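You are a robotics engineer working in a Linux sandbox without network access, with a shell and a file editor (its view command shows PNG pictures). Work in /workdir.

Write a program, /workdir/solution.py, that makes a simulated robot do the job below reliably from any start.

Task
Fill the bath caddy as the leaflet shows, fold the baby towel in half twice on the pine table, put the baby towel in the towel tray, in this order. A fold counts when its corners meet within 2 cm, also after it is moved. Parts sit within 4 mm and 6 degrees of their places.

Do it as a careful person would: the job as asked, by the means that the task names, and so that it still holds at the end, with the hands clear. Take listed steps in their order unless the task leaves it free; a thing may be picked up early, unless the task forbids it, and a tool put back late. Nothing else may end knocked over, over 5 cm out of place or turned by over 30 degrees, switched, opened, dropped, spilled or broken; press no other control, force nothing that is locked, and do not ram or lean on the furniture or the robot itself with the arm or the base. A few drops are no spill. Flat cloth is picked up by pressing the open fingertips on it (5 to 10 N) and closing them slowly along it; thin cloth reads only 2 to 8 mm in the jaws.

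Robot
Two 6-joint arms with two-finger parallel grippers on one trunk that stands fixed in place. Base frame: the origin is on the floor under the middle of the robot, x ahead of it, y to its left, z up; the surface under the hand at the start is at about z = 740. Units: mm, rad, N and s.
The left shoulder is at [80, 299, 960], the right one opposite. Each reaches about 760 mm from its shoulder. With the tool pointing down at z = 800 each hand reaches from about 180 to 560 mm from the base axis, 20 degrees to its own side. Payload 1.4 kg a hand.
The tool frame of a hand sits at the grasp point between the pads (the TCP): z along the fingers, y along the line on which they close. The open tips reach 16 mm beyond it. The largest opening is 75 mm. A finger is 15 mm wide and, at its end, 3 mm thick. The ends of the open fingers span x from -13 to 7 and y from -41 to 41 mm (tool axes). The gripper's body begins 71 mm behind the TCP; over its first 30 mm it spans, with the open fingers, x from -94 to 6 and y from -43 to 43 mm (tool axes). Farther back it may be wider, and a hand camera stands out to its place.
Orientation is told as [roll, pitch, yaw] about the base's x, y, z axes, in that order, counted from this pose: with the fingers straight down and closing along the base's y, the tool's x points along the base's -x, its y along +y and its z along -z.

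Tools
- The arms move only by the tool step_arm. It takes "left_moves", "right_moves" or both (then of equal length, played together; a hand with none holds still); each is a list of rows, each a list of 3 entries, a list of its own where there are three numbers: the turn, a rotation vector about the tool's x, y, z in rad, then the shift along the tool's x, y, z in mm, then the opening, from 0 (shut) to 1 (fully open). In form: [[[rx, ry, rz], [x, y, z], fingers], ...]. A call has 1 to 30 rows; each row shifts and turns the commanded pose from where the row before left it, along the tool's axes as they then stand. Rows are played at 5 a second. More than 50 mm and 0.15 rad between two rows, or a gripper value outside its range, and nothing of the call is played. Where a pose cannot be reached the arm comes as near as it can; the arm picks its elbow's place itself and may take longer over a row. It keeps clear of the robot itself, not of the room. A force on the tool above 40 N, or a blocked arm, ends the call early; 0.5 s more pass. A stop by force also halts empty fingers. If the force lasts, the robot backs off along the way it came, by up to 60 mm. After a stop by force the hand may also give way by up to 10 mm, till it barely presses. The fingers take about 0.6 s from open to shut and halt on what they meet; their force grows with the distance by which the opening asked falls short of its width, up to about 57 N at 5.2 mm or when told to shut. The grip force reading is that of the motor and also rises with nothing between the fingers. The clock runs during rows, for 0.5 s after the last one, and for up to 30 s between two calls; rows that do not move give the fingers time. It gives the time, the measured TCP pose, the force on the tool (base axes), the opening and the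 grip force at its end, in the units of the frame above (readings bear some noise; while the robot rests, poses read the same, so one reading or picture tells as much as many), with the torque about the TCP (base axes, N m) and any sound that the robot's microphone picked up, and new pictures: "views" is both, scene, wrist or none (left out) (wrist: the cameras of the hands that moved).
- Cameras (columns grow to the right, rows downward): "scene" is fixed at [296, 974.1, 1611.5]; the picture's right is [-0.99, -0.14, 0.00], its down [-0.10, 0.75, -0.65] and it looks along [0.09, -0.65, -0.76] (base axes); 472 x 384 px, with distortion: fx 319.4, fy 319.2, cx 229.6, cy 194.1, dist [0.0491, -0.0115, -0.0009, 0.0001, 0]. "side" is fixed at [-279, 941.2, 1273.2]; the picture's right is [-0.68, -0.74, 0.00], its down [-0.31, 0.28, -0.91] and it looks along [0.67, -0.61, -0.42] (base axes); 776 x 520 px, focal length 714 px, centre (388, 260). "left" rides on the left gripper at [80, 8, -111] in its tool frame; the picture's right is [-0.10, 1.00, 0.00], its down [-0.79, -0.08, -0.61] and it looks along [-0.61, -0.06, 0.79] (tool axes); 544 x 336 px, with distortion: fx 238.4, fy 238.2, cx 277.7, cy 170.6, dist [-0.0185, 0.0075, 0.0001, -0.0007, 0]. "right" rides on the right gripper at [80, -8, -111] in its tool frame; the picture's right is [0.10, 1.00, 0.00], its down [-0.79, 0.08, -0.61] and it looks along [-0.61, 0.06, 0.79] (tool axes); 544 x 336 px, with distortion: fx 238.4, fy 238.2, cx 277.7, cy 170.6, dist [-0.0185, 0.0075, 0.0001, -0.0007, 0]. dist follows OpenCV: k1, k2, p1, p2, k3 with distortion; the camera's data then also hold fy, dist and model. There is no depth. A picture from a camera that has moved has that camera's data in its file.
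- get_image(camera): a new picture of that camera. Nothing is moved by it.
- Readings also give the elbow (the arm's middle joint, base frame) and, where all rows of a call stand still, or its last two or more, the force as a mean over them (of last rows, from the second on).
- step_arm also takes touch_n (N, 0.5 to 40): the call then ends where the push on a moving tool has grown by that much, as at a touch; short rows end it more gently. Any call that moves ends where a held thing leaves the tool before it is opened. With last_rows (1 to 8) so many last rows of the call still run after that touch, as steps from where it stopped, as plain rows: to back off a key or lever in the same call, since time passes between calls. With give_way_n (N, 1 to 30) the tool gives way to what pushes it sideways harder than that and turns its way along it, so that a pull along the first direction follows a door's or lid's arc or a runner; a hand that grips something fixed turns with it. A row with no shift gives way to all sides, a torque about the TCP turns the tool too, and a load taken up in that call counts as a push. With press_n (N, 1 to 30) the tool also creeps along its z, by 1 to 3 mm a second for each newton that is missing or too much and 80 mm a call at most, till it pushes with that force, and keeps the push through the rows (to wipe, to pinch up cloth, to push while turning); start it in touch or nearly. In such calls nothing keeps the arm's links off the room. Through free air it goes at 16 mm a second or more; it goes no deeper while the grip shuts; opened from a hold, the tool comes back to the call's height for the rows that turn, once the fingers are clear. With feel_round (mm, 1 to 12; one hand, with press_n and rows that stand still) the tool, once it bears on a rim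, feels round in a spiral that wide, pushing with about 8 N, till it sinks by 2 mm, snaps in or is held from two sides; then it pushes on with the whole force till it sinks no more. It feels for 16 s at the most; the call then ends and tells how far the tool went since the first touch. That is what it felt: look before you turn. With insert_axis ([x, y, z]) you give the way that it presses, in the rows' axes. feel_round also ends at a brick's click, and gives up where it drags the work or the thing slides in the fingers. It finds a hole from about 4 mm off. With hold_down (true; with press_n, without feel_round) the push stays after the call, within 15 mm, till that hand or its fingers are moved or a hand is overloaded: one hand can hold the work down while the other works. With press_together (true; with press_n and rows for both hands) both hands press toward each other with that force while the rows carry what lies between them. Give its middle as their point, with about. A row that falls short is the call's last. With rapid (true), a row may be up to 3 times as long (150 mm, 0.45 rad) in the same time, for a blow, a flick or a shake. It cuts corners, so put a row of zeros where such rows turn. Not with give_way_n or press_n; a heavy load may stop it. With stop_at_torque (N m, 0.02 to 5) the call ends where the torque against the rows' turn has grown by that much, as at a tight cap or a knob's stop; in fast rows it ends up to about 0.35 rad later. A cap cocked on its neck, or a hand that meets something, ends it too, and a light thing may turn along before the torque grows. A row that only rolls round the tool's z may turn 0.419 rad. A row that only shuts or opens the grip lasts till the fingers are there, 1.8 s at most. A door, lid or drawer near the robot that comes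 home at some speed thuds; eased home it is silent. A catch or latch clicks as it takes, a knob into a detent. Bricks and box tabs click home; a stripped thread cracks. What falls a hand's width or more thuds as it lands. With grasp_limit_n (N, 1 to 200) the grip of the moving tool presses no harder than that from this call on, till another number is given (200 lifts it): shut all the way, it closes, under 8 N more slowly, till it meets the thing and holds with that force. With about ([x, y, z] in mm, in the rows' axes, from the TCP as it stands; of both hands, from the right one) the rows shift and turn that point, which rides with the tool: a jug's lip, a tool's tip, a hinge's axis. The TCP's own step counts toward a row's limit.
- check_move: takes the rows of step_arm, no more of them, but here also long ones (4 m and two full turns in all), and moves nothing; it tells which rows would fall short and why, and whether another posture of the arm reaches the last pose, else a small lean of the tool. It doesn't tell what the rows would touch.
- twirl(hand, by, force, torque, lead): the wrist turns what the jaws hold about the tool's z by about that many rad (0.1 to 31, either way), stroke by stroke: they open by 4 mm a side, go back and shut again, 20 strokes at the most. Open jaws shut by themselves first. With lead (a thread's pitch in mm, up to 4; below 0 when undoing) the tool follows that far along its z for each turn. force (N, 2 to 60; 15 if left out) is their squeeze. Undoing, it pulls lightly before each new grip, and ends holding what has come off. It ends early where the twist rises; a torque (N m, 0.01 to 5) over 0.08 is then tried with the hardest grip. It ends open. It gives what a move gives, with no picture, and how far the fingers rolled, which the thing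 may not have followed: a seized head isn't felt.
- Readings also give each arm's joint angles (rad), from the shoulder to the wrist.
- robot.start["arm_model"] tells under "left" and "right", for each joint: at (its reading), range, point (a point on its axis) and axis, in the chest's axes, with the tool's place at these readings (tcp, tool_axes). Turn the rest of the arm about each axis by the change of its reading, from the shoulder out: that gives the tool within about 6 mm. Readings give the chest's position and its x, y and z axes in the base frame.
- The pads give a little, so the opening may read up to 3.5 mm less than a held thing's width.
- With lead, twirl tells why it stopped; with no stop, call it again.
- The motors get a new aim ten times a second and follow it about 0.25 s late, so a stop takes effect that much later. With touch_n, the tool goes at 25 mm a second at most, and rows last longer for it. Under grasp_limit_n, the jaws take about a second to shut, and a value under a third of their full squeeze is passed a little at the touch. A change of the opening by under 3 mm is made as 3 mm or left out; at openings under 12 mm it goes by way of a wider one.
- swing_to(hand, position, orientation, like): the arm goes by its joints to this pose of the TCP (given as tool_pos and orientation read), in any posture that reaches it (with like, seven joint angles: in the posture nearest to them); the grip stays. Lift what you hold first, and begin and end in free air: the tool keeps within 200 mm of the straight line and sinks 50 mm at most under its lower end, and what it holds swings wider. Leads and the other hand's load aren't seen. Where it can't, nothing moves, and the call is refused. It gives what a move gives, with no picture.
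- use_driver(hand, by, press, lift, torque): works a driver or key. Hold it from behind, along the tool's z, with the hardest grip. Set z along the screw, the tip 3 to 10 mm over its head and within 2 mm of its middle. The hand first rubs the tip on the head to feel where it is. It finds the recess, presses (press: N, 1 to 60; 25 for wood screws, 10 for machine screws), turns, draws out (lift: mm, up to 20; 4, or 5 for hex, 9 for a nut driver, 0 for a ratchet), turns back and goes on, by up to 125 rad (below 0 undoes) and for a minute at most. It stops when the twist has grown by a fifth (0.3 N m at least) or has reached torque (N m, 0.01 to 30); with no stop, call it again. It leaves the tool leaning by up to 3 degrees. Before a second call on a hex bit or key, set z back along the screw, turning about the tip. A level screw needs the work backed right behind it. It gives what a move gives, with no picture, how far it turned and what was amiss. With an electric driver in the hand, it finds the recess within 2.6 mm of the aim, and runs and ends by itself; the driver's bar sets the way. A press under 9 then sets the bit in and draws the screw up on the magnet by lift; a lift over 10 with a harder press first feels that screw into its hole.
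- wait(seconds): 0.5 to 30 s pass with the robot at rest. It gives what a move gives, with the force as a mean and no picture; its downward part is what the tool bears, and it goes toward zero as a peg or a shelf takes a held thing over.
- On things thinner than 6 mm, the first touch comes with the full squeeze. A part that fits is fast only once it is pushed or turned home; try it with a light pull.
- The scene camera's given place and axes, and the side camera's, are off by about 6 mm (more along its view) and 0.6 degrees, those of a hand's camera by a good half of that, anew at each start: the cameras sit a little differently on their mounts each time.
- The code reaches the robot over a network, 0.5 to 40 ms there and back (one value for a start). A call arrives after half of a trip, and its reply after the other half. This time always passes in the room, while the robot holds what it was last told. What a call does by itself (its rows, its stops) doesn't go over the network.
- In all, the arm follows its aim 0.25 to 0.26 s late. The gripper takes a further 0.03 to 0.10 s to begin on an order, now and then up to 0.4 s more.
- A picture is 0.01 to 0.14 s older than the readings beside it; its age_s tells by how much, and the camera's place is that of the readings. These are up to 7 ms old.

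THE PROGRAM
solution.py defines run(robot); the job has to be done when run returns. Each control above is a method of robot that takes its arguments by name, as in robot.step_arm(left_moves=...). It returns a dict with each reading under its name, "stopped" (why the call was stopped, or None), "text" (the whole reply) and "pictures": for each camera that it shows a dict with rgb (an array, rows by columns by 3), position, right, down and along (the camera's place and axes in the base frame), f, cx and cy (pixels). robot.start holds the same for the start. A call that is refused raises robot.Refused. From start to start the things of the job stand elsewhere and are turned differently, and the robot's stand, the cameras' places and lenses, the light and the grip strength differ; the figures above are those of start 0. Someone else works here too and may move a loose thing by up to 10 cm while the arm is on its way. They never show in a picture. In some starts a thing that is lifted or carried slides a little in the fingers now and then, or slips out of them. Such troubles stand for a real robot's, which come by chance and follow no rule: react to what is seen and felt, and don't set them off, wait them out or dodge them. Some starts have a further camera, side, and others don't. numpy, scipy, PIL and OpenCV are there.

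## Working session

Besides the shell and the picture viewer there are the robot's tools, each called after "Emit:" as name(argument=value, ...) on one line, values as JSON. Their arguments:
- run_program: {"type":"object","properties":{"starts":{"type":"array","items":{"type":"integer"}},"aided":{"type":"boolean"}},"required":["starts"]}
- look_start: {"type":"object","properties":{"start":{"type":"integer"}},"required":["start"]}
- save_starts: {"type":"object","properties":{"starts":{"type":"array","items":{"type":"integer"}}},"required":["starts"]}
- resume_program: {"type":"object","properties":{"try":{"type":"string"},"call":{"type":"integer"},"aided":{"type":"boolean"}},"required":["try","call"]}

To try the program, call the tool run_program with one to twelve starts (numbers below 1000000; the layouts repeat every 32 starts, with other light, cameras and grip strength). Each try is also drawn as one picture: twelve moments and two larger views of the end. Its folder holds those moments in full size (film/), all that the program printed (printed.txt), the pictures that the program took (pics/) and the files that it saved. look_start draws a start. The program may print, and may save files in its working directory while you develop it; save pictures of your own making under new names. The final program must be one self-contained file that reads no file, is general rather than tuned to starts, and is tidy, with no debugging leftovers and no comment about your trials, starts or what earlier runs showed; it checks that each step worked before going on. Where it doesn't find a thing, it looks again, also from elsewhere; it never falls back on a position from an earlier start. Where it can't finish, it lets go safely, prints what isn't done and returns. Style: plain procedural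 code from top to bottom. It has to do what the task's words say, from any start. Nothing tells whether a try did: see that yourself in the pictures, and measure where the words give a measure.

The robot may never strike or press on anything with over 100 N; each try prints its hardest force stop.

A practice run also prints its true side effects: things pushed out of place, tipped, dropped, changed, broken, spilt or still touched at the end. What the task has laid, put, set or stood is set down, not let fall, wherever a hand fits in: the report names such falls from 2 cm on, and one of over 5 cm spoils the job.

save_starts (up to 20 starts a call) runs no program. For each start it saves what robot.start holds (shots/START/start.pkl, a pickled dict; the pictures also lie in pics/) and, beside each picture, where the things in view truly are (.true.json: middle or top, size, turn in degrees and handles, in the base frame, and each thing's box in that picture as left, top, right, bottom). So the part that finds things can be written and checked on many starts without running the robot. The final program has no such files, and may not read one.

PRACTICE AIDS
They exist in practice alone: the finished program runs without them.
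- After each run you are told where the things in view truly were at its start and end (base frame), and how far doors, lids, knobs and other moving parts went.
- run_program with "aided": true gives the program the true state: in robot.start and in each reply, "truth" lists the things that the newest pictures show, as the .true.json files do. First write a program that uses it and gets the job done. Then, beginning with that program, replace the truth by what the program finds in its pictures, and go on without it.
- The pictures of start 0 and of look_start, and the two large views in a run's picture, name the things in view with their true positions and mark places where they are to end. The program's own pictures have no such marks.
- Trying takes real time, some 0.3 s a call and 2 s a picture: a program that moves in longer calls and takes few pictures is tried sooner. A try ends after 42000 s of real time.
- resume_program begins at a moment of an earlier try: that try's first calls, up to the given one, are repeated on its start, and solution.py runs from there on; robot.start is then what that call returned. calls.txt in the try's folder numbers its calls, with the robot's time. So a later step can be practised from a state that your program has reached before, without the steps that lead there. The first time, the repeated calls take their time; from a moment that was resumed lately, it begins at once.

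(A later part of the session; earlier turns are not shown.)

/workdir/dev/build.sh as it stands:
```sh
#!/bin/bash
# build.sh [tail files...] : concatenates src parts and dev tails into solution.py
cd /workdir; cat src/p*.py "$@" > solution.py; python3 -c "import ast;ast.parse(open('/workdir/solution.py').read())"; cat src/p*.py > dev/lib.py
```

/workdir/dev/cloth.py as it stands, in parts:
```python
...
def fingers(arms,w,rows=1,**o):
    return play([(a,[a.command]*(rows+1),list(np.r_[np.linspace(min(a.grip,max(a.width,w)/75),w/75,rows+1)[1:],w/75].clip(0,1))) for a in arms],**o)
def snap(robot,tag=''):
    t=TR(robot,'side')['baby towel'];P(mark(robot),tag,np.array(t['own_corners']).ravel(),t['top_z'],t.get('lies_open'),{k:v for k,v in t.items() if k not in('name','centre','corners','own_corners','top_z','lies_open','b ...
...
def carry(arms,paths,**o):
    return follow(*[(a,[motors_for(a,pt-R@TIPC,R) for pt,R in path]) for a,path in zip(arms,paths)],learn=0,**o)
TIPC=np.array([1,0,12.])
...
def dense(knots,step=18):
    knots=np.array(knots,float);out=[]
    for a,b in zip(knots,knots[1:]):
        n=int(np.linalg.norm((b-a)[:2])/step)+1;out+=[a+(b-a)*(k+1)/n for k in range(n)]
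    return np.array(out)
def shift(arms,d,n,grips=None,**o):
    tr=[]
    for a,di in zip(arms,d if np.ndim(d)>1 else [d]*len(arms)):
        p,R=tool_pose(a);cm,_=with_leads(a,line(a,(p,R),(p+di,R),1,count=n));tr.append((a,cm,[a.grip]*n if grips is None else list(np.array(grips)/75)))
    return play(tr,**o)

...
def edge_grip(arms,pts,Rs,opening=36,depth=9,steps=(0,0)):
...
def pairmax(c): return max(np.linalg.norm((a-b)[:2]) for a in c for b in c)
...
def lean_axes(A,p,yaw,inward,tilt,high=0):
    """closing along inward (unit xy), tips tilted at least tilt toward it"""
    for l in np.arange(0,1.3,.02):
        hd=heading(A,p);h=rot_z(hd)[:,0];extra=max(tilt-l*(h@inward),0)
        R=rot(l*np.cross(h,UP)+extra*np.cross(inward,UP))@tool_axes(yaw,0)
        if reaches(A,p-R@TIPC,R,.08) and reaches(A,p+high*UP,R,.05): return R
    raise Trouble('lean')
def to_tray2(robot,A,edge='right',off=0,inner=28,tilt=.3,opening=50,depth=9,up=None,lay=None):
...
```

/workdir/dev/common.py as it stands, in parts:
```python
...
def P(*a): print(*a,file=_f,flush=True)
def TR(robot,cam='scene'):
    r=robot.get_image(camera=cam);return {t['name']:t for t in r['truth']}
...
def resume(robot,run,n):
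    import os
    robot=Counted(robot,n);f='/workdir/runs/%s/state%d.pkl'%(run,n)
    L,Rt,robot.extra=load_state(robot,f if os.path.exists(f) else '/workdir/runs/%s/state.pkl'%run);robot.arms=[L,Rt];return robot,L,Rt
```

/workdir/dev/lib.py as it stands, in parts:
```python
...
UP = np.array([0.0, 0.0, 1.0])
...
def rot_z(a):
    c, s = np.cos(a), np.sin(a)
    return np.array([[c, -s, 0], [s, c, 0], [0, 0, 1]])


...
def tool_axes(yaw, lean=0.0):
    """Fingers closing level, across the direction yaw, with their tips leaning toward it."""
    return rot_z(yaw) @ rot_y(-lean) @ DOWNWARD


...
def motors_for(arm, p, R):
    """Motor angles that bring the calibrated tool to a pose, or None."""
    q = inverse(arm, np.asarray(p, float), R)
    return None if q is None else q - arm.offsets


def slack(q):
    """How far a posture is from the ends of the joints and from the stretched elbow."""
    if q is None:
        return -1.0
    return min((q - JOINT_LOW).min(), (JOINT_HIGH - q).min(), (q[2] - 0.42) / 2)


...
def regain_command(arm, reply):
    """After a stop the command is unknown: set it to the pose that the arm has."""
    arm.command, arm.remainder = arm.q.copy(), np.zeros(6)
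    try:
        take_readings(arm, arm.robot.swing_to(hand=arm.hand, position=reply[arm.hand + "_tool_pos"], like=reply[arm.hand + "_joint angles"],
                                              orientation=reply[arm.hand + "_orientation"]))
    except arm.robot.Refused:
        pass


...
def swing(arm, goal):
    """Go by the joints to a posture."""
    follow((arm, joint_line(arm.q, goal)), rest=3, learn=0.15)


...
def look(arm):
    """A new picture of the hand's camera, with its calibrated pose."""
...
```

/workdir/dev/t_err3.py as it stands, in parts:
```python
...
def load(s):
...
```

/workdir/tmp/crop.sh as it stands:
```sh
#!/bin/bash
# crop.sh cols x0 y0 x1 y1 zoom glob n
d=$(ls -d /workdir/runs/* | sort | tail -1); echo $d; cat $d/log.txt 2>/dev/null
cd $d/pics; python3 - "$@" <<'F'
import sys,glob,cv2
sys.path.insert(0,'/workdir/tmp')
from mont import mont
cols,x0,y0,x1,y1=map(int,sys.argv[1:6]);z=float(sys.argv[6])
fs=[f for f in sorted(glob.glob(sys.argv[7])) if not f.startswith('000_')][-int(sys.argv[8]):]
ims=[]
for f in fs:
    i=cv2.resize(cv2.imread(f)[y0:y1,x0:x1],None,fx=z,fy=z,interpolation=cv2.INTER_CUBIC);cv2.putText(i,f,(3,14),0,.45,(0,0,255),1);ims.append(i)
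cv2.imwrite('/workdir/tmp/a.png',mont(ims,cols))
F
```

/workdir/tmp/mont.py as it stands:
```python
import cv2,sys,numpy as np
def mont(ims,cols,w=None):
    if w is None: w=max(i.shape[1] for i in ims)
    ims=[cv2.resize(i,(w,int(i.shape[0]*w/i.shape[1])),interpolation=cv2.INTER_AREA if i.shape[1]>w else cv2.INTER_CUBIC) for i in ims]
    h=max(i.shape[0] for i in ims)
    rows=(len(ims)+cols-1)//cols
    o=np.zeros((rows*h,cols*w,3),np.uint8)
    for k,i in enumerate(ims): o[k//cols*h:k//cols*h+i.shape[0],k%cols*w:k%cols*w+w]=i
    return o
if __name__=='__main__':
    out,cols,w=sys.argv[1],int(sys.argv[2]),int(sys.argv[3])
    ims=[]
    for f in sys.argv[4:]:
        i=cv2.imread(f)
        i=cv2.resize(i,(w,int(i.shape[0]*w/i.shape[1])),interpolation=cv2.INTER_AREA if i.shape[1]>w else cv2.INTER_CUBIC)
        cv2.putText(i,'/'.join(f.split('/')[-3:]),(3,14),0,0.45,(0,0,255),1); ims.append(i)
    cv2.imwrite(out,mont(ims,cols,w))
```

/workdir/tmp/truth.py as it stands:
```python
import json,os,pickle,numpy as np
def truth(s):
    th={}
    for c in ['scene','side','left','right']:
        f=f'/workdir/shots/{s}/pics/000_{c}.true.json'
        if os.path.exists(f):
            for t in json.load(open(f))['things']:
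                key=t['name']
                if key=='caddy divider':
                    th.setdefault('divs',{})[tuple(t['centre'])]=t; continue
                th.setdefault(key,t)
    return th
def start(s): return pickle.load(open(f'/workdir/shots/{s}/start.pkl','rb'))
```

View /workdir/tmp/a.png

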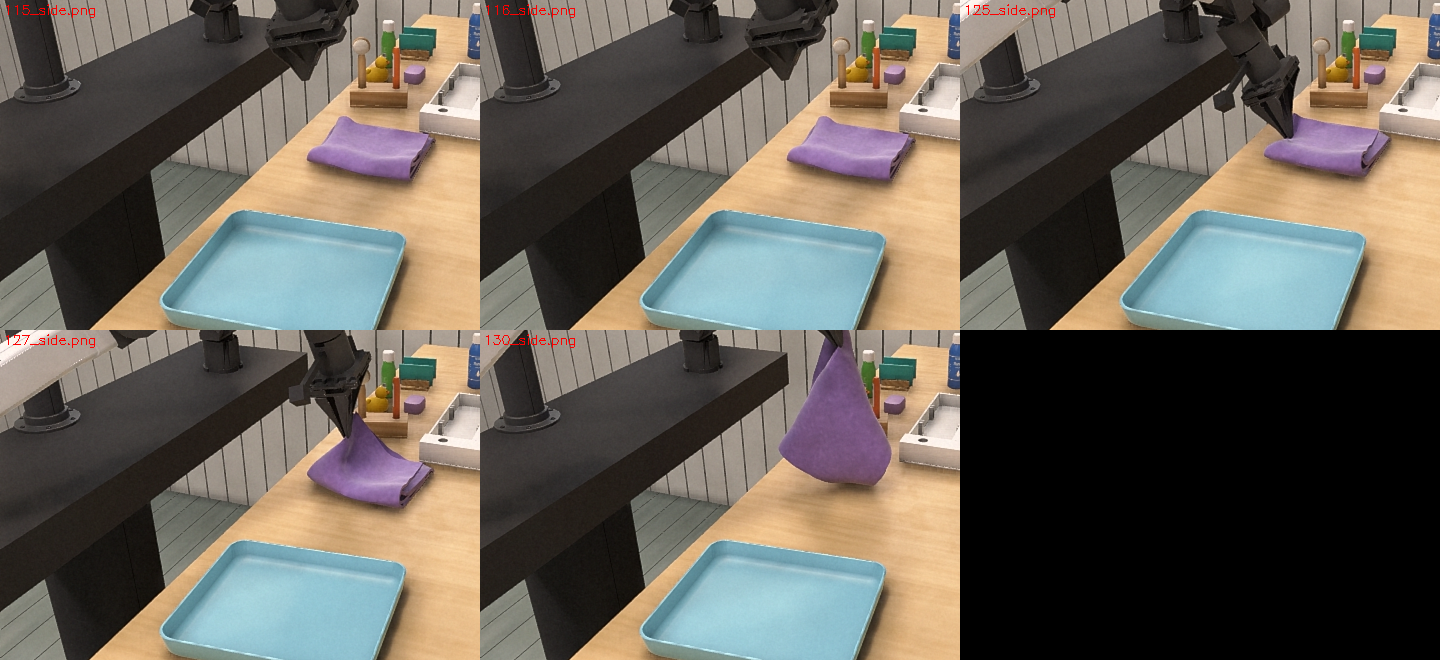

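```bash
cd /workdir; cat > dev/tail_x.py <<'E'
def run(robot):
    robot,L,Rt=resume(robot,'036_start10',91)
    to_tray2(robot,Rt,'right',32,inner=36,tilt=.3,opening=58)
E
dev/build.sh dev/common.py dev/cloth.py dev/tail_x.py
```

```text
(no output)
```

Emit:
resume_program(try="036_start10", call=91, aided=true)

```text
start 10: the program crashed; ended at 146 s after 13 calls; force stops 0; side effects: bp towel is still touched; picture: runs/040_start10/film.png
truly, at the start (base frame, mm): bath caddy middle [509.0, 408.0, 760.0], turned -90.0 degrees; bath foam bottle middle [640.0, 632.0, 802.0], turned 59.0 degrees; shampoo bottle middle [447.0, 669.0, 799.0], turned 23.0 degrees; body milk bottle middle [631.0, 406.0, 794.0], turned -1.0 degrees; massage oil bottle middle [287.0, 553.0, 789.0], turned -96.0 degrees; caddy divider middle [318.0, 673.0, 769.0], turned -83.0 degrees; caddy divider middle [325.0, 622.0, 769.0], turned -83.0 degrees; baby soap middle [361.0, 499.0, 752.0], turned -90.0 degrees; cream jar middle [613.0, 723.0, 763.0], turned -1.0 degrees; little duck middle [292.0, 465.0, 764.0], turned 53.0 degrees; baby hairbrush middle [305.0, 357.0, 805.0], turned -74.0 degrees; bath thermometer middle [363.0, 377.0, 797.0], turned -74.0 degrees; baby towel middle [440.0, 95.0, 745.0], its own corners [[278.0, 233.0, 743.0], [266.0, -26.0, 743.0], [602.0, -21.0, 743.0], [616.0, 205.0, 743.0]], 96% lying open; pine table top [645.0, 250.0, 740.0], turned -90.0 degrees; towel tray top [416.0, -143.0, 744.0], turned -85.0 degrees; brush block middle [334.0, 368.0, 756.0], turned -74.0 degrees
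truly, at the end (base frame, mm): bath caddy middle [509.0, 408.0, 760.0], turned -90.0 degrees; bath foam bottle middle [640.0, 632.0, 802.0], turned 59.0 degrees; shampoo bottle middle [447.0, 669.0, 799.0], turned 23.0 degrees; body milk bottle middle [631.0, 406.0, 794.0], turned -1.0 degrees; massage oil bottle middle [287.0, 553.0, 789.0], turned -96.0 degrees; caddy divider middle [318.0, 673.0, 769.0], turned -83.0 degrees; caddy divider middle [325.0, 622.0, 769.0], turned -83.0 degrees; baby soap middle [361.0, 499.0, 752.0], turned -90.0 degrees; cream jar middle [613.0, 723.0, 763.0], turned -1.0 degrees; little duck middle [292.0, 465.0, 764.0], turned 53.0 degrees; baby hairbrush middle [305.0, 357.0, 805.0], turned -74.0 degrees; bath thermometer middle [363.0, 377.0, 797.0], turned -74.0 degrees; baby towel middle [407.0, 181.0, 869.0], its own corners [[477.0, 180.0, 829.0], [484.0, 180.0, 827.0], [488.0, 209.0, 874.0], [472.0, 178.0, 806.0]], 14% lying open; pine table top [645.0, 250.0, 740.0], turned -90.0 degrees; towel tray top [416.0, -144.0, 744.0], turned -85.0 degrees; brush block middle [334.0, 368.0, 756.0], turned -74.0 degrees
Traceback (most recent call last):
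  File "solution.py", line 814, in run
    to_tray2(robot,Rt,'right',32,inner=36,tilt=.3,opening=58)
    ~~~~~~~~^^^^^^^^^^^^^^^^^^^^^^^^^^^^^^^^^^^^^^^^^^^^^^^^^
  File "solution.py", line 808, in to_tray2
    move(A,o2+s*e+(ln+70)*UP,tool_axes(yaw+ty,0));c=snap(robot,'over');P(pairmax(c))
    ~~~~^^^^^^^^^^^^^^^^^^^^^^^^^^^^^^^^^^^^^^^^^
  File "solution.py", line 277, in move
    follow((arm, line(arm, tool_pose(arm), (p, R), step, about)))
                 ~~~~^^^^^^^^^^^^^^^^^^^^^^^^^^^^^^^^^^^^^^^^^^
  File "solution.py", line 258, in line
    raise Trouble("a pose is out of reach")
<run_path>.Trouble: a pose is out of reach
```

```bash
cd /workdir; tmp/crop.sh 3 0 150 480 480 1.0 '*side.png' 9
```

```text
/workdir/runs/040_start10
[ 23.   29.3 -92.8]
grip [array([ 2. , -0.7, -3.7])] [9.0] [array([-2.5, -6.7, -4.7])]
100 grip3 [479. 214. 749. 481. 234. 743. 479. 209. 764. 475. 223. 743.] 778.0 0.26 {}
25.079872407968907
102 l1 [472. 212. 749. 476. 234. 743. 475. 208. 763. 469. 221. 743.] 835.0 0.21 {}
8.3 26.019223662515376
104 l2 [477. 180. 829. 484. 180. 827. 488. 209. 874. 472. 178. 806.] 952.0 0.14 {}
8.2 34.88552708502482
```

View /workdir/tmp/a.png

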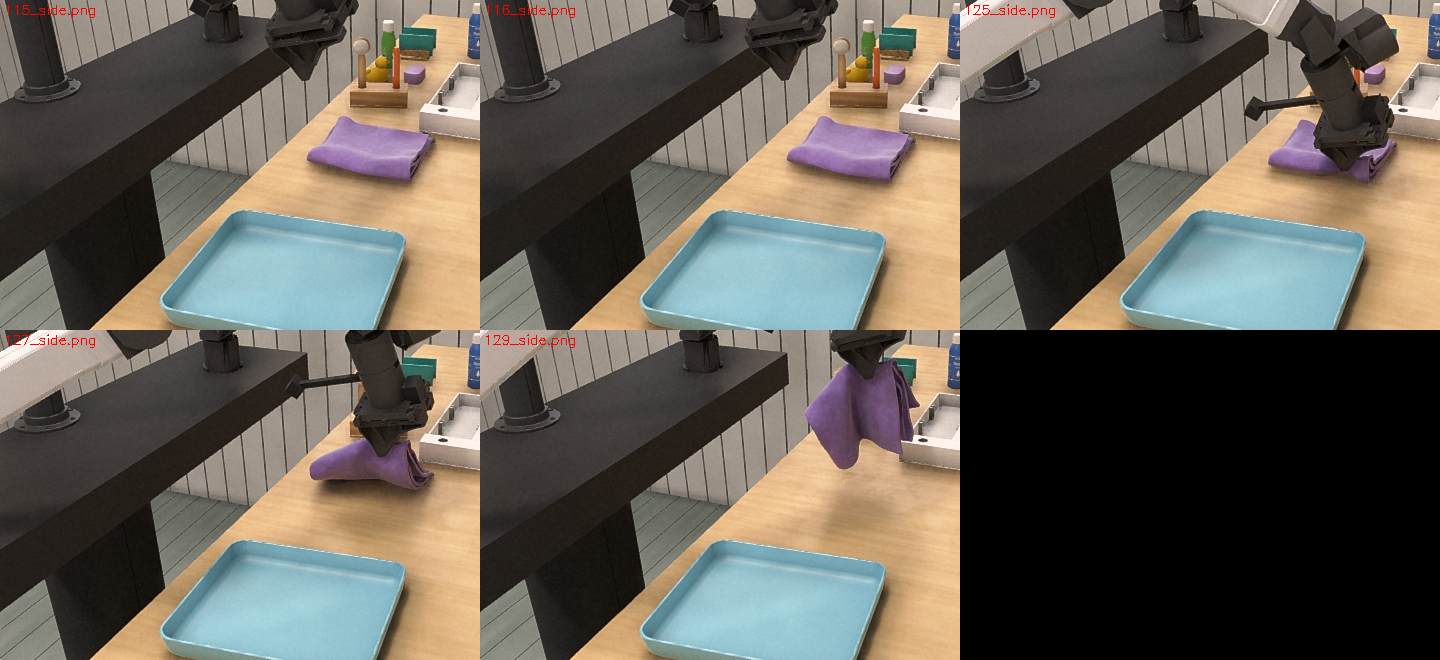

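```bash
cd /workdir; cat >> dev/cloth.py <<'E'

def lay_tray(robot,A,off,K):
    tray=TR(robot,'scene')['towel tray'];ty=np.radians(tray['yaw']+90);o2=np.array(tray['top'],float)+rot_z(ty)@[off,0,0];e=rot_z(ty)[:,1]
    def ps(v,h,roll): p=o2+v*e+h*UP;return p,lean_axes(A,p,ty,e,roll)
    p,R=ps(*K[0]);swing(A,motors_for(A,p-R@TIPC,R));c=snap(robot,'over')
    for k in range(len(K)-1):
        carry([A],[[ps(*x) for x in dense(K[k:k+2])]]);c=snap(robot,'d%d'%k);P(A.width,pairmax(c))
    fingers([A],A.width+22,1);shift([A],40*UP,3);shift([A],120*UP+[-40,-150,0],4);c=snap(robot,'up');P(pairmax(c),(np.array(TR(robot,'side')['baby towel']['corners'])-tray['top'])@rot_z(ty))
E
cat > dev/tail_x.py <<'E'
def run(robot):
    robot,L,Rt=resume(robot,'040_start10',104)
    lay_tray(robot,Rt,32,[[70,200,0],[60,140,0],[5,80,0],[-50,26,0.2]])
E
dev/build.sh dev/common.py dev/cloth.py dev/tail_x.py
```

```text
(no output)
```

Emit:
resume_program(try="040_start10", call=104, aided=true)

```text
start 10: the program ran to its end; ended at 158 s after 14 calls; force stops 0; side effects: none; picture: runs/041_start10/film.png
truly, at the start (base frame, mm): bath caddy middle [509.0, 408.0, 760.0], turned -90.0 degrees; bath foam bottle middle [640.0, 632.0, 802.0], turned 59.0 degrees; shampoo bottle middle [447.0, 669.0, 799.0], turned 23.0 degrees; body milk bottle middle [631.0, 406.0, 794.0], turned -1.0 degrees; massage oil bottle middle [287.0, 553.0, 789.0], turned -96.0 degrees; caddy divider middle [318.0, 673.0, 769.0], turned -83.0 degrees; caddy divider middle [325.0, 622.0, 769.0], turned -83.0 degrees; baby soap middle [361.0, 499.0, 752.0], turned -90.0 degrees; cream jar middle [613.0, 723.0, 763.0], turned -1.0 degrees; little duck middle [292.0, 465.0,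 764.0], turned 53.0 degrees; baby hairbrush middle [305.0, 357.0, 805.0], turned -74.0 degrees; bath thermometer middle [363.0, 377.0, 797.0], turned -74.0 degrees; baby towel middle [440.0, 95.0, 745.0], its own corners [[278.0, 233.0, 743.0], [266.0, -26.0, 743.0], [602.0, -21.0, 743.0], [616.0, 205.0, 743.0]], 96% lying open; pine table top [645.0, 250.0, 740.0], turned -90.0 degrees; towel tray top [416.0, -143.0, 744.0], turned -85.0 degrees; brush block middle [334.0, 368.0, 756.0], turned -74.0 degrees
truly, at the end (base frame, mm): bath caddy middle [509.0, 408.0, 760.0], turned -90.0 degrees; bath foam bottle middle [640.0, 632.0, 802.0], turned 59.0 degrees; shampoo bottle middle [447.0, 669.0, 799.0], turned 23.0 degrees; body milk bottle middle [631.0, 406.0, 794.0], turned -1.0 degrees; massage oil bottle middle [287.0, 553.0, 789.0], turned -96.0 degrees; caddy divider middle [318.0, 673.0, 769.0], turned -83.0 degrees; caddy divider middle [325.0, 622.0, 769.0], turned -83.0 degrees; baby soap middle [361.0, 499.0, 752.0], turned -90.0 degrees; cream jar middle [613.0, 723.0, 763.0], turned -1.0 degrees; little duck middle [292.0, 465.0, 764.0], turned 53.0 degrees; baby hairbrush middle [305.0, 357.0, 805.0], turned -74.0 degrees; bath thermometer middle [363.0, 377.0, 797.0], turned -74.0 degrees; baby towel middle [419.0, -162.0, 760.0], its own corners [[475.0, -105.0, 753.0], [491.0, -81.0, 747.0], [500.0, -108.0, 761.0], [471.0, -97.0, 747.0]], 26% lying open; pine table top [645.0, 250.0, 740.0], turned -90.0 degrees; towel tray top [416.0, -144.0, 744.0], turned -85.0 degrees; brush block middle [334.0, 368.0, 756.0], turned -74.0 degrees
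```

```bash
cd /workdir; tmp/crop.sh 3 0 150 480 480 1.0 '*side.png' 6
```

```text
/workdir/runs/041_start10
107 over [482. -81. 831. 490. -82. 828. 501. -42. 869. 479. -91. 815.] 964.0 0.12 {}
109 d0 [471. -85. 772. 478. -86. 767. 492. -50. 807. 468. -89. 757.] 909.0 0.13 {}
8.0 45.79301256742124
111 d1 [469. -87. 752. 489. -66. 747. 491. -89. 760. 468. -81. 747.] 847.0 0.21 {}
8.0 29.0
113 d2 [ 474. -108.  753.  490.  -84.  747.  497. -112.  762.  471. -100.  747.] 799.0 0.24 {}
8.0 28.861739379323623
117 up [ 475. -105.  753.  491.  -81.  747.  500. -108.  761.  471.  -97.  747.] 782.0 0.26 {}
31.016124838541646 [[ 80.2  56.2   3. ]
 [-67.2  58.1  19. ]
 [-76.4 -70.6   7. ]
 [ 74.  -83.8   8. ]]
```

View /workdir/tmp/a.png

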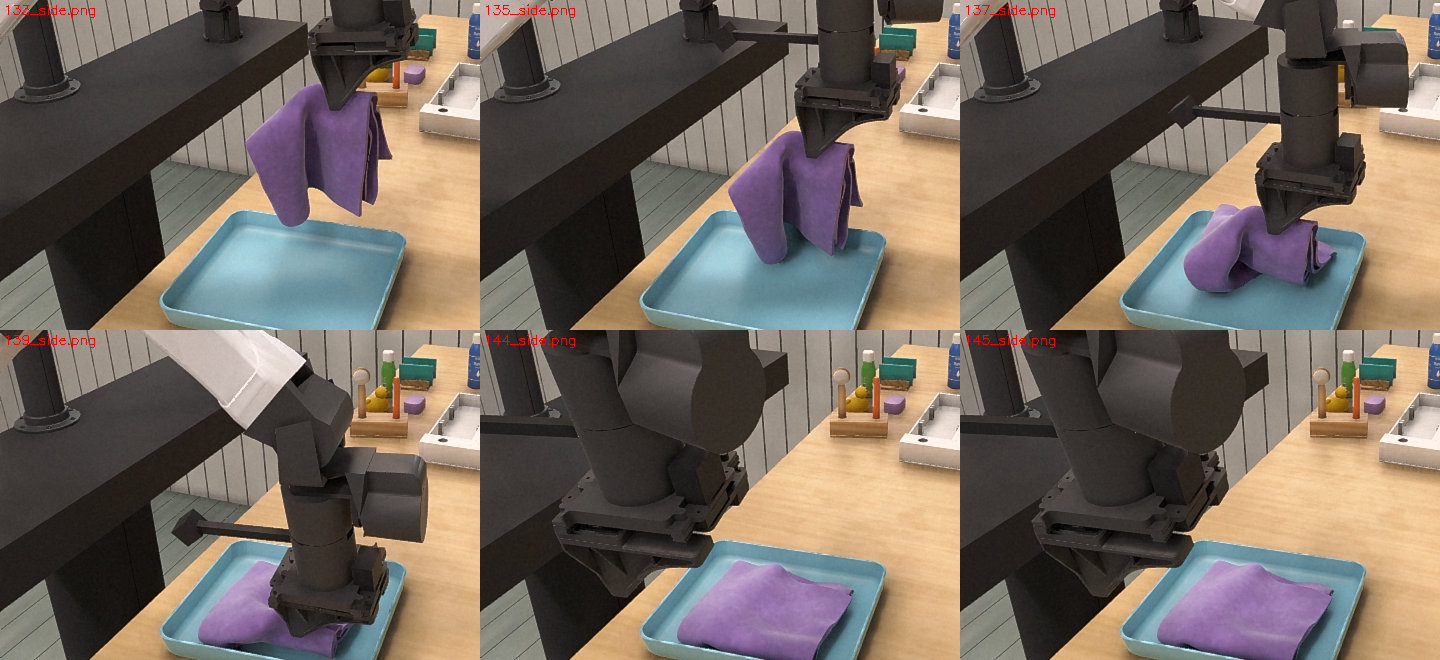

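```bash
cd /workdir
cat >> dev/cloth.py <<'E'

def rel(c,yaw=0): return ((c[[0,1,2]]-c[3])@rot_z(yaw))[:,:2].ravel()
def drag_tray(robot,A,inner=28,tilt=.3,opening=50,depth=9,h=48):
    t=TR(robot,'side')['baby towel'];tray=TR(robot,'scene')['towel tray']
    box=np.array(t['corners'],float);P(rel(np.array(t['own_corners'])))
    o=np.array([box[:,0].mean(),np.sort(box[:,1])[:2].mean(),740.]);e=np.array([0,1.,0])
    pt=o+(inner-opening/2)*e+4*UP;R=lean_axes(A,pt,0,e,tilt,170)
    swing(A,motors_for(A,pt+170*UP,R))
    edge_grip([A],[pt],[R],opening=opening,depth=depth);c=snap(robot,'grip3');P(rel(c))
    ty=np.radians(tray['yaw']+90);o2=np.array(tray['top'],float);o2[2]=740
    W=lambda v,h,roll:[*(o2+v*rot_z(ty)[:,1])[:2],h,ty,roll]
    K=[[*o[:2],8,0,tilt],[o[0],o[1]-15,18,0,tilt],W(135,25,tilt),W(100,h,tilt),W(30,h,tilt),W(-25,h-5,tilt),W(-62,22,.2)]
    for k in range(len(K)-1):
        path=[]
        for x,y,hh,yaw,roll in dense(K[k:k+2]):
            p=np.array([x,y,740+hh]);path.append((p,lean_axes(A,p,yaw,rot_z(yaw)[:,1],roll)))
        carry([A],[path]);c=snap(robot,'d%d'%k);P(A.width,rel(c,yaw),pairmax(c))
    fingers([A],A.width+22,1);shift([A],40*UP,3);shift([A],120*UP+[-40,-150,0],4);c=snap(robot,'up');P(rel(c,ty),pairmax(c),(np.array(TR(robot,'side')['baby towel']['corners'])-tray['top'])@rot_z(ty))
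E
cat > dev/tail_x.py <<'E'
def run(robot):
    robot,L,Rt=resume(robot,'036_start10',91)
    drag_tray(robot,Rt)
E
dev/build.sh dev/common.py dev/cloth.py dev/tail_x.py
```

```text
(no output)
```

Emit:
resume_program(try="036_start10", call=91, aided=true)

```text
start 10: the program ran to its end; ended at 156 s after 26 calls; force stops 0; side effects: none; picture: runs/042_start10/film.png
truly, at the start (base frame, mm): bath caddy middle [509.0, 408.0, 760.0], turned -90.0 degrees; bath foam bottle middle [640.0, 632.0, 802.0], turned 59.0 degrees; shampoo bottle middle [447.0, 669.0, 799.0], turned 23.0 degrees; body milk bottle middle [631.0, 406.0, 794.0], turned -1.0 degrees; massage oil bottle middle [287.0, 553.0, 789.0], turned -96.0 degrees; caddy divider middle [318.0, 673.0, 769.0], turned -83.0 degrees; caddy divider middle [325.0, 622.0, 769.0], turned -83.0 degrees; baby soap middle [361.0, 499.0, 752.0], turned -90.0 degrees; cream jar middle [613.0, 723.0, 763.0], turned -1.0 degrees; little duck middle [292.0, 465.0, 764.0], turned 53.0 degrees; baby hairbrush middle [305.0, 357.0, 805.0], turned -74.0 degrees; bath thermometer middle [363.0, 377.0, 797.0], turned -74.0 degrees; baby towel middle [440.0, 95.0, 745.0], its own corners [[278.0, 233.0, 743.0], [266.0, -26.0, 743.0], [602.0, -21.0, 743.0], [616.0, 205.0, 743.0]], 96% lying open; pine table top [645.0, 250.0, 740.0], turned -90.0 degrees; towel tray top [416.0, -143.0, 744.0], turned -85.0 degrees; brush block middle [334.0, 368.0, 756.0], turned -74.0 degrees
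truly, at the end (base frame, mm): bath caddy middle [509.0, 408.0, 760.0], turned -90.0 degrees; bath foam bottle middle [640.0, 632.0, 802.0], turned 59.0 degrees; shampoo bottle middle [447.0, 669.0, 799.0], turned 23.0 degrees; body milk bottle middle [631.0, 406.0, 794.0], turned -1.0 degrees; massage oil bottle middle [287.0, 553.0, 789.0], turned -96.0 degrees; caddy divider middle [318.0, 673.0, 769.0], turned -83.0 degrees; caddy divider middle [325.0, 622.0, 769.0], turned -83.0 degrees; baby soap middle [361.0, 499.0, 752.0], turned -90.0 degrees; cream jar middle [613.0, 723.0, 763.0], turned -1.0 degrees; little duck middle [292.0, 465.0, 764.0], turned 53.0 degrees; baby hairbrush middle [305.0, 357.0, 805.0], turned -74.0 degrees; bath thermometer middle [363.0, 377.0, 797.0], turned -74.0 degrees; baby towel middle [417.0, -152.0, 756.0], its own corners [[496.0, -103.0, 753.0], [495.0, -72.0, 747.0], [499.0, -100.0, 767.0], [490.0, -89.0, 747.0]], 28% lying open; pine table top [645.0, 250.0, 740.0], turned -90.0 degrees; towel tray top [416.0, -146.0, 744.0], turned -85.0 degrees; brush block middle [334.0, 368.0, 756.0], turned -74.0 degrees
```

```bash
cd /workdir; tmp/crop.sh 3 0 180 480 480 1.0 '*side.png' 9 | cut -c1-150
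```

```text
/workdir/runs/042_start10
[ 4. -9.  5. 12.  0. -9.]
grip [array([ 1.3, -2.2, -3.2])] [7.8] [array([-1.2, -8.3, -3.1])]
100 grip3 [473. 222. 749. 474. 244. 743. 470. 222. 765. 468. 231. 743.] 777.0 0.27 {}
[ 5. -9.  6. 13.  2. -9.]
102 d0 [479. 198. 749. 481. 221. 743. 476. 200. 765. 475. 207. 743.] 780.0 0.27 {}
7.5 [ 4. -9.  6. 14.  1. -7.] 23.08679276123039
104 d1 [476.  90. 749. 476. 113. 743. 473.  90. 765. 471.  99. 743.] 778.0 0.27 {}
7.5 [ 4.2 -9.4  6.2 13.5  1.2 -9.1] 23.194827009486403
106 d2 [480.  50. 749. 481.  74. 743. 478.  51. 765. 475.  59. 743.] 801.0 0.26 {}
7.5 [ 4.2 -9.4  7.3 14.4  2.3 -8.2] 24.020824298928627
108 d3 [483. -21. 766. 482.  -4. 747. 483. -16. 784. 477. -13. 743.] 801.0 0.25 {}
7.5 [ 5.3 -8.5  5.8  8.5  5.7 -3.5] 17.029386365926403
110 d4 [488. -77. 754. 487. -45. 771. 490. -70. 769. 482. -63. 747.] 798.0 0.26 {}
7.5 [  4.8 -14.5   6.5  17.5   7.4  -7.7] 32.01562118716424
112 d5 [ 496. -104.  753.  495.  -72.  747.  497.  -98.  768.  490.  -89.  747.] 783.0 0.27 {}
7.3 [  4.7 -15.5   6.5  16.5   6.2  -9.6] 32.01562118716424
116 up [ 496. -103.  753.  495.  -72.  747.  499. -100.  767.  490.  -89.  747.] 775.0 0.28 {}
[  4.8 -14.5   6.5  16.5   8.  -11.7] 31.016124838541646 [[ 85.   64.8   3. ]
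 [-73.1  59.6  31. ]
 [-86.6 -60.7   5. ]
 [ 72.4 -78.6   8. ]]
```

View /workdir/tmp/a.png

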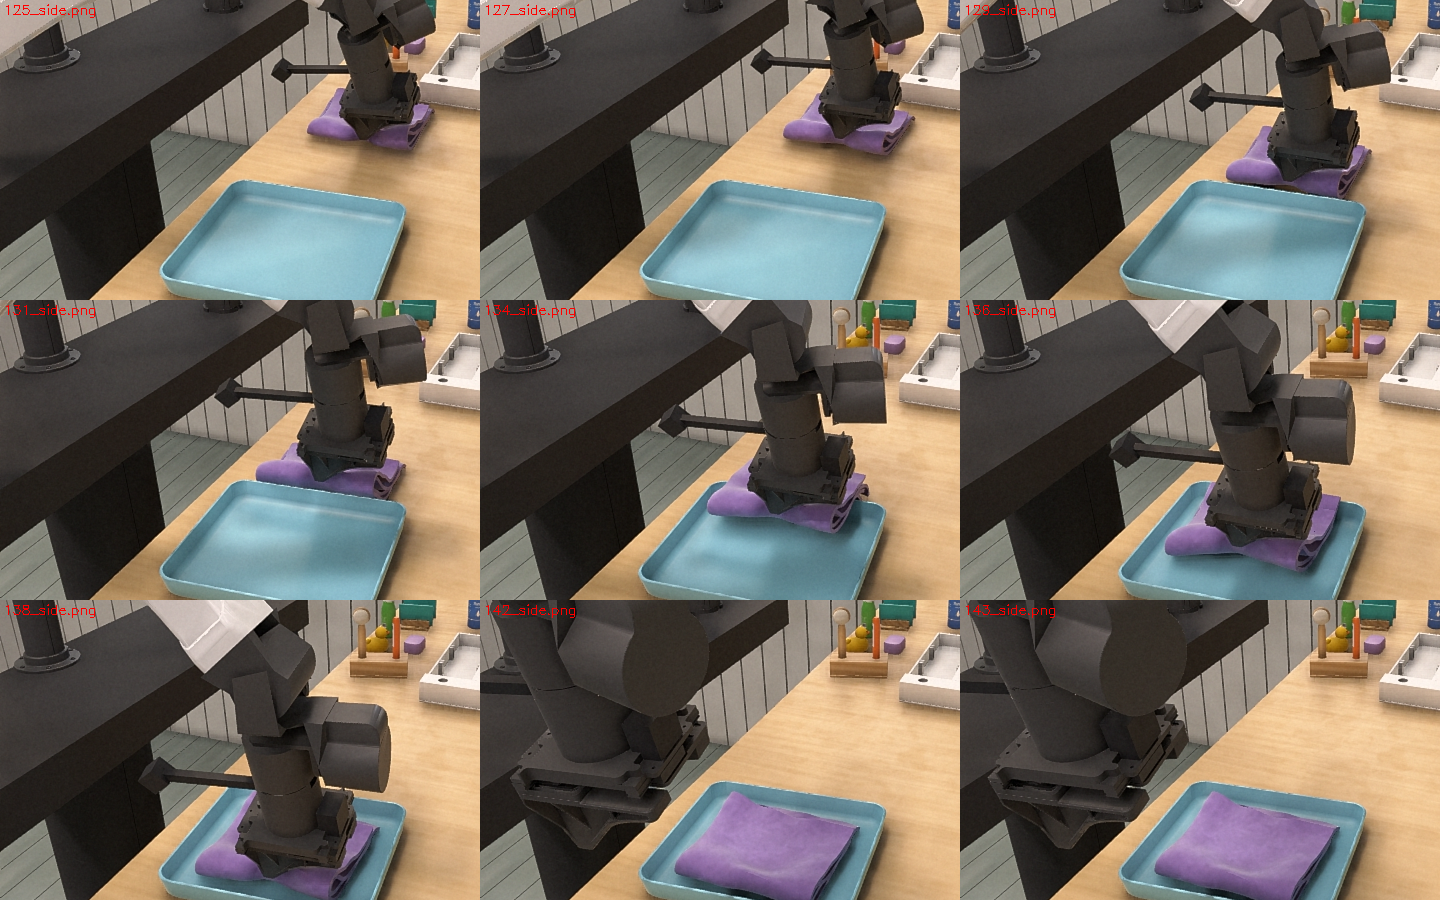

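```bash
cd /workdir
cat > tmp/z1.py <<'E'
import sys,json,glob,cv2,numpy as np
sys.path.insert(0,'/workdir/tmp')
from mont import mont
from truth import *
names=sys.argv[1].split(',');n=int(sys.argv[2])
rows=[]
for name in names:
    c=[]
    for f in glob.glob('shots/*/pics/000_*.true.json'):
        cam=json.load(open(f.replace('.true','')));
        for t in json.load(open(f))['things']:
            if t['name']==name and 'box' in t:
                d=np.linalg.norm(np.array(cam['position'])-t['centre']);b=t['box']
                im=f.replace('.true.json','.png')
                c.append((cam['f']/d,im,b,t,cam))
    c.sort(key=lambda x:-x[0]);k=0
    for s,im,b,t,cam in c:
        I=cv2.imread(im);H,W=I.shape[:2]
        if b[0]<2 or b[1]<2 or b[2]>W-3 or b[3]>H-3: continue
        h=max(t['size'])*s*.62;cx,cy=(b[0]+b[2])/2,(b[1]+b[3])/2
        if max(b[2]-b[0],b[3]-b[1])<h*1.1: continue
        M=np.array([[125/h,0,125-cx*125/h],[0,125/h,125-cy*125/h]])
        J=cv2.warpAffine(I,M,(250,250),flags=cv2.INTER_CUBIC);cv2.putText(J,'%s %s y%d'%(im.split('/')[1],im[-8:-4],t['yaw']),(3,14),0,.45,(0,0,255),1);rows.append(J);k+=1
        if k==n:break
    rows+=[np.zeros((250,250,3),np.uint8)]*(n-k)
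cv2.imwrite('tmp/a.png',mont(rows,n))
E
python3 tmp/z1.py "bath foam bottle,shampoo bottle,body milk bottle,massage oil bottle,cream jar" 6; cp tmp/a.png tmp/b.png; python3 tmp/z1.py "baby soap,little duck,baby hairbrush,bath thermometer,caddy divider" 6
```

```text
(no output)
```

View /workdir/tmp/b.png

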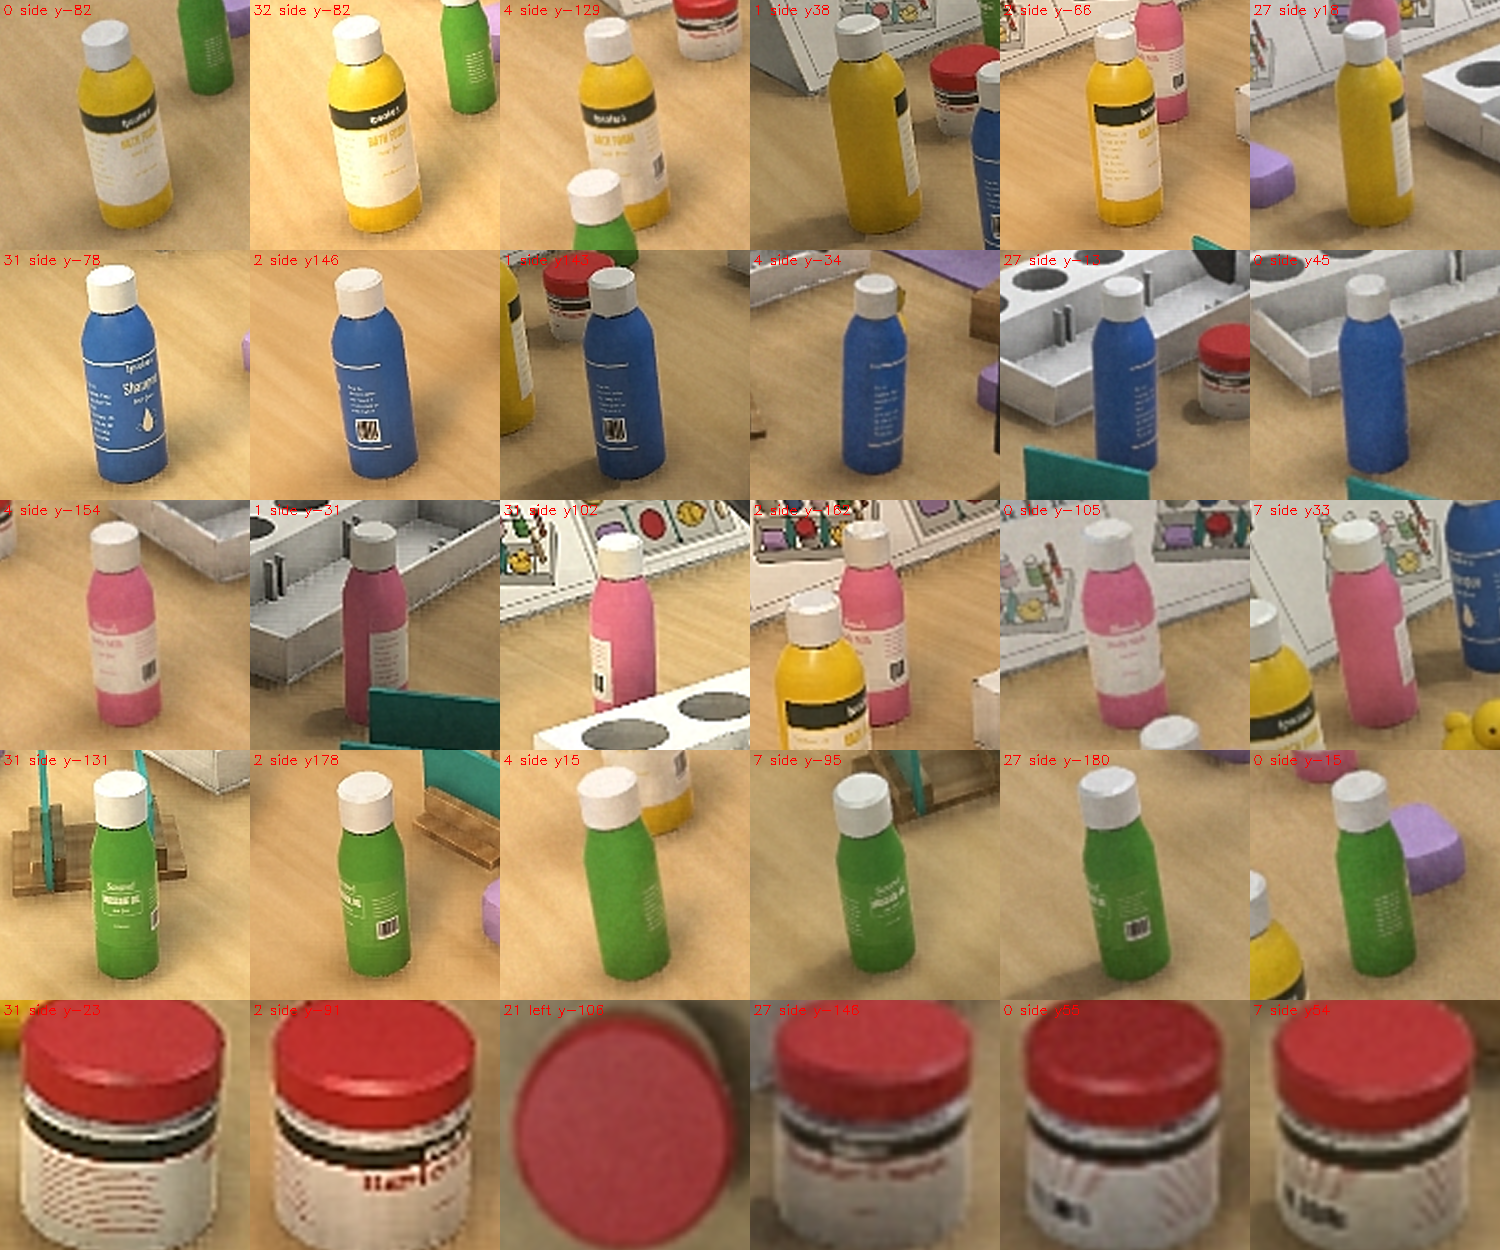

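View /workdir/tmp/a.png

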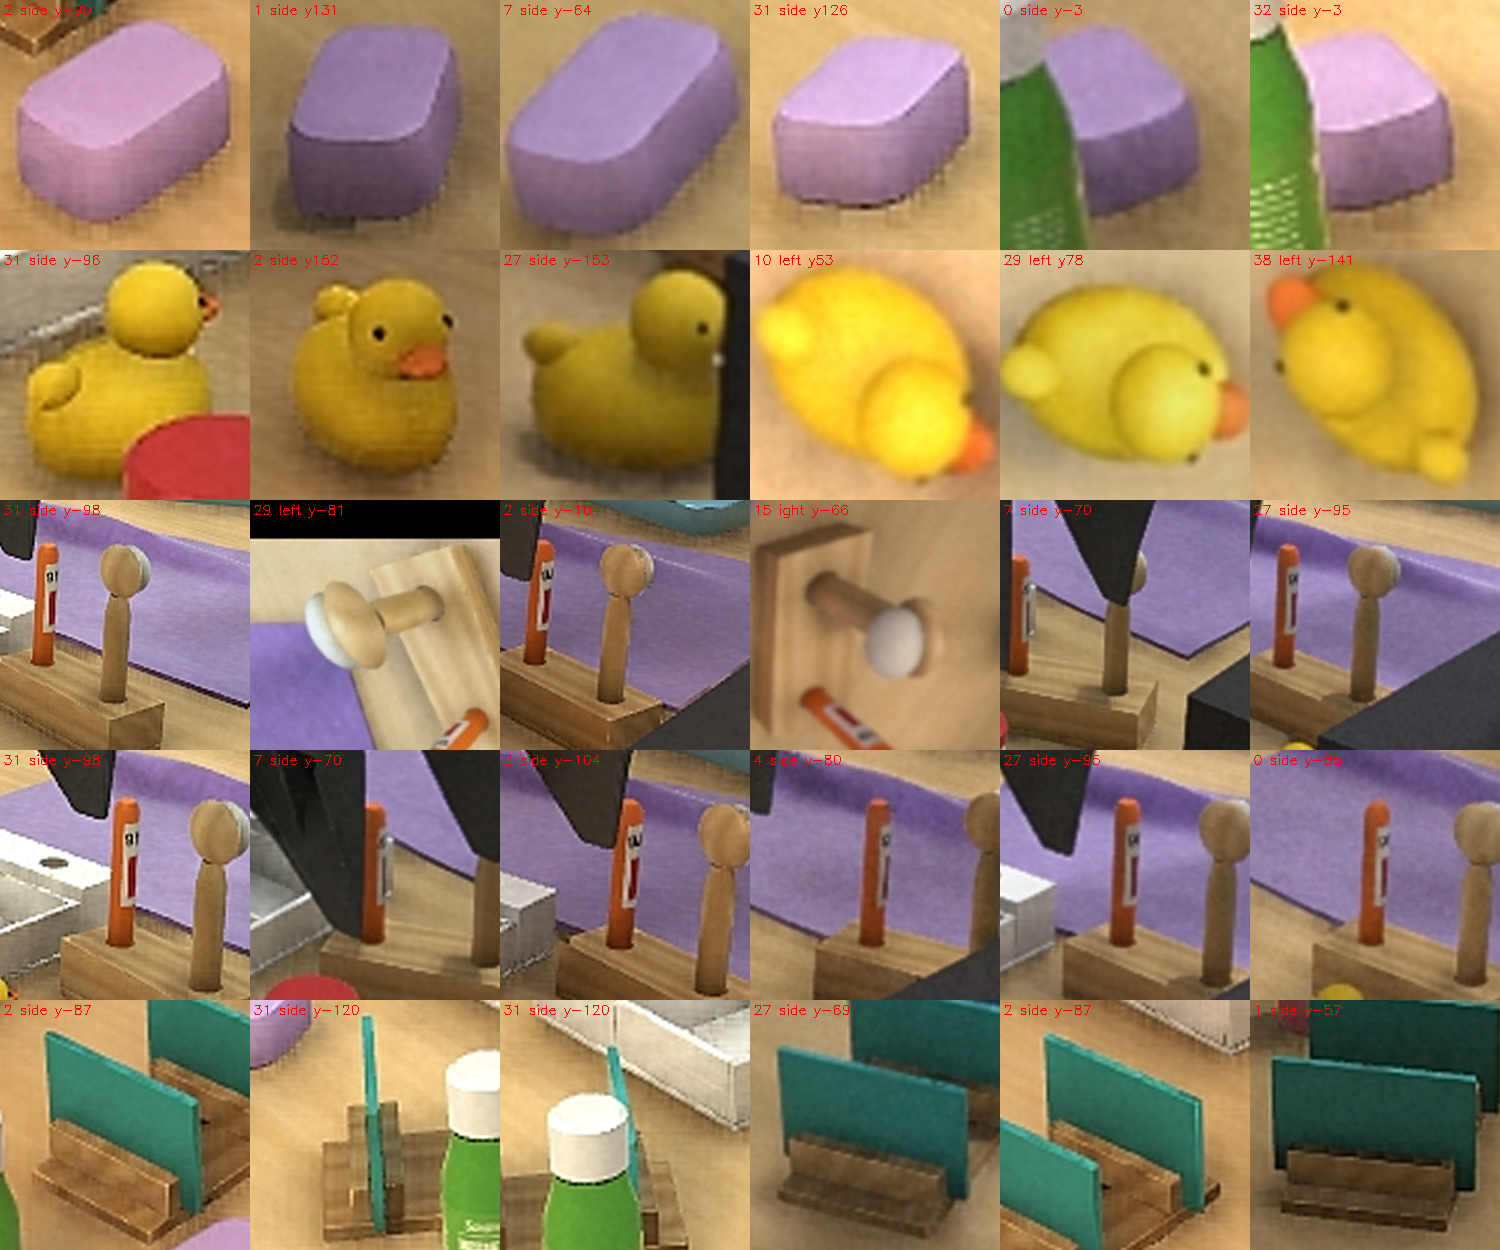

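```bash
cd /workdir; cat > dev/tail_x.py <<'E'
def run(robot):
    robot,L,Rt=resume(robot,'018_start10',54)
    V=[]
    def at(p,yaw,lean):
        q=motors_for(L,p,tool_axes(yaw,lean))
        if slack(q)<0: P('no',p,yaw,lean);return
        swing(L,q);v=look(L);V.append(v);P(len(V)-1,v.p,v.R[:,2])
    at([380,400,980],0,.1)
    at([520,400,1000],0,.45)
    at([600,300,960],0,.6);at([620,400,960],0,.6);at([600,500,960],0,.6)
    at([540,330,900],0,.3);at([480,400,900],0,.1)
    at([510,420,840],0,.15);at([510,400,850],0,.3)
    at([480,400,900],0,.1);at([470,400,880],1.5,0);at([470,400,880],-1.5,0)
    at([400,400,980],0,0)
    pickle.dump(V,open('views.pkl','wb'))
E
dev/build.sh dev/common.py dev/tail_x.py
```

```text
(no output)
```

Emit:
resume_program(try="018_start10", call=54, aided=true)

```text
start 10: the program ran to its end; ended at 132 s after 37 calls; force stops 0; side effects: none; picture: runs/043_start10/film.png
truly, at the start (base frame, mm): bath caddy middle [509.0, 408.0, 760.0], turned -90.0 degrees; bath foam bottle middle [640.0, 632.0, 802.0], turned 59.0 degrees; shampoo bottle middle [447.0, 669.0, 799.0], turned 23.0 degrees; body milk bottle middle [631.0, 406.0, 794.0], turned -1.0 degrees; massage oil bottle middle [287.0, 553.0, 789.0], turned -96.0 degrees; caddy divider middle [318.0, 673.0, 769.0], turned -83.0 degrees; caddy divider middle [325.0, 622.0, 769.0], turned -83.0 degrees; baby soap middle [361.0, 499.0, 752.0], turned -90.0 degrees; cream jar middle [613.0, 723.0, 763.0], turned -1.0 degrees; little duck middle [292.0, 465.0, 764.0], turned 53.0 degrees; baby hairbrush middle [305.0, 357.0, 805.0], turned -74.0 degrees; bath thermometer middle [363.0, 377.0, 797.0], turned -74.0 degrees; baby towel middle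 [440.0, 95.0, 745.0], its own corners [[278.0, 233.0, 743.0], [266.0, -26.0, 743.0], [602.0, -21.0, 743.0], [616.0, 205.0, 743.0]], 96% lying open; pine table top [645.0, 250.0, 740.0], turned -90.0 degrees; towel tray top [416.0, -143.0, 744.0], turned -85.0 degrees; brush block middle [334.0, 368.0, 756.0], turned -74.0 degrees
truly, at the end (base frame, mm): bath caddy middle [509.0, 408.0, 760.0], turned -90.0 degrees; bath foam bottle middle [640.0, 632.0, 802.0], turned 59.0 degrees; shampoo bottle middle [447.0, 669.0, 799.0], turned 23.0 degrees; body milk bottle middle [631.0, 406.0, 794.0], turned -1.0 degrees; massage oil bottle middle [287.0, 553.0, 789.0], turned -96.0 degrees; caddy divider middle [318.0, 673.0, 769.0], turned -83.0 degrees; caddy divider middle [325.0, 622.0, 769.0], turned -83.0 degrees; baby soap middle [361.0, 499.0, 752.0], turned -90.0 degrees; cream jar middle [613.0, 723.0, 763.0], turned -1.0 degrees; little duck middle [292.0, 465.0, 764.0], turned 53.0 degrees; baby hairbrush middle [305.0, 357.0, 805.0], turned -74.0 degrees; bath thermometer middle [363.0, 377.0, 797.0], turned -74.0 degrees; baby towel middle [440.0, 95.0, 745.0], its own corners [[278.0, 233.0, 743.0], [266.0, -26.0, 743.0], [602.0, -21.0, 743.0], [616.0, 205.0, 743.0]], 96% lying open; pine table top [645.0, 250.0, 740.0], turned -90.0 degrees; towel tray top [416.0, -143.0, 744.0], turned -85.0 degrees; brush block middle [334.0, 368.0, 756.0], turned -74.0 degrees
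```

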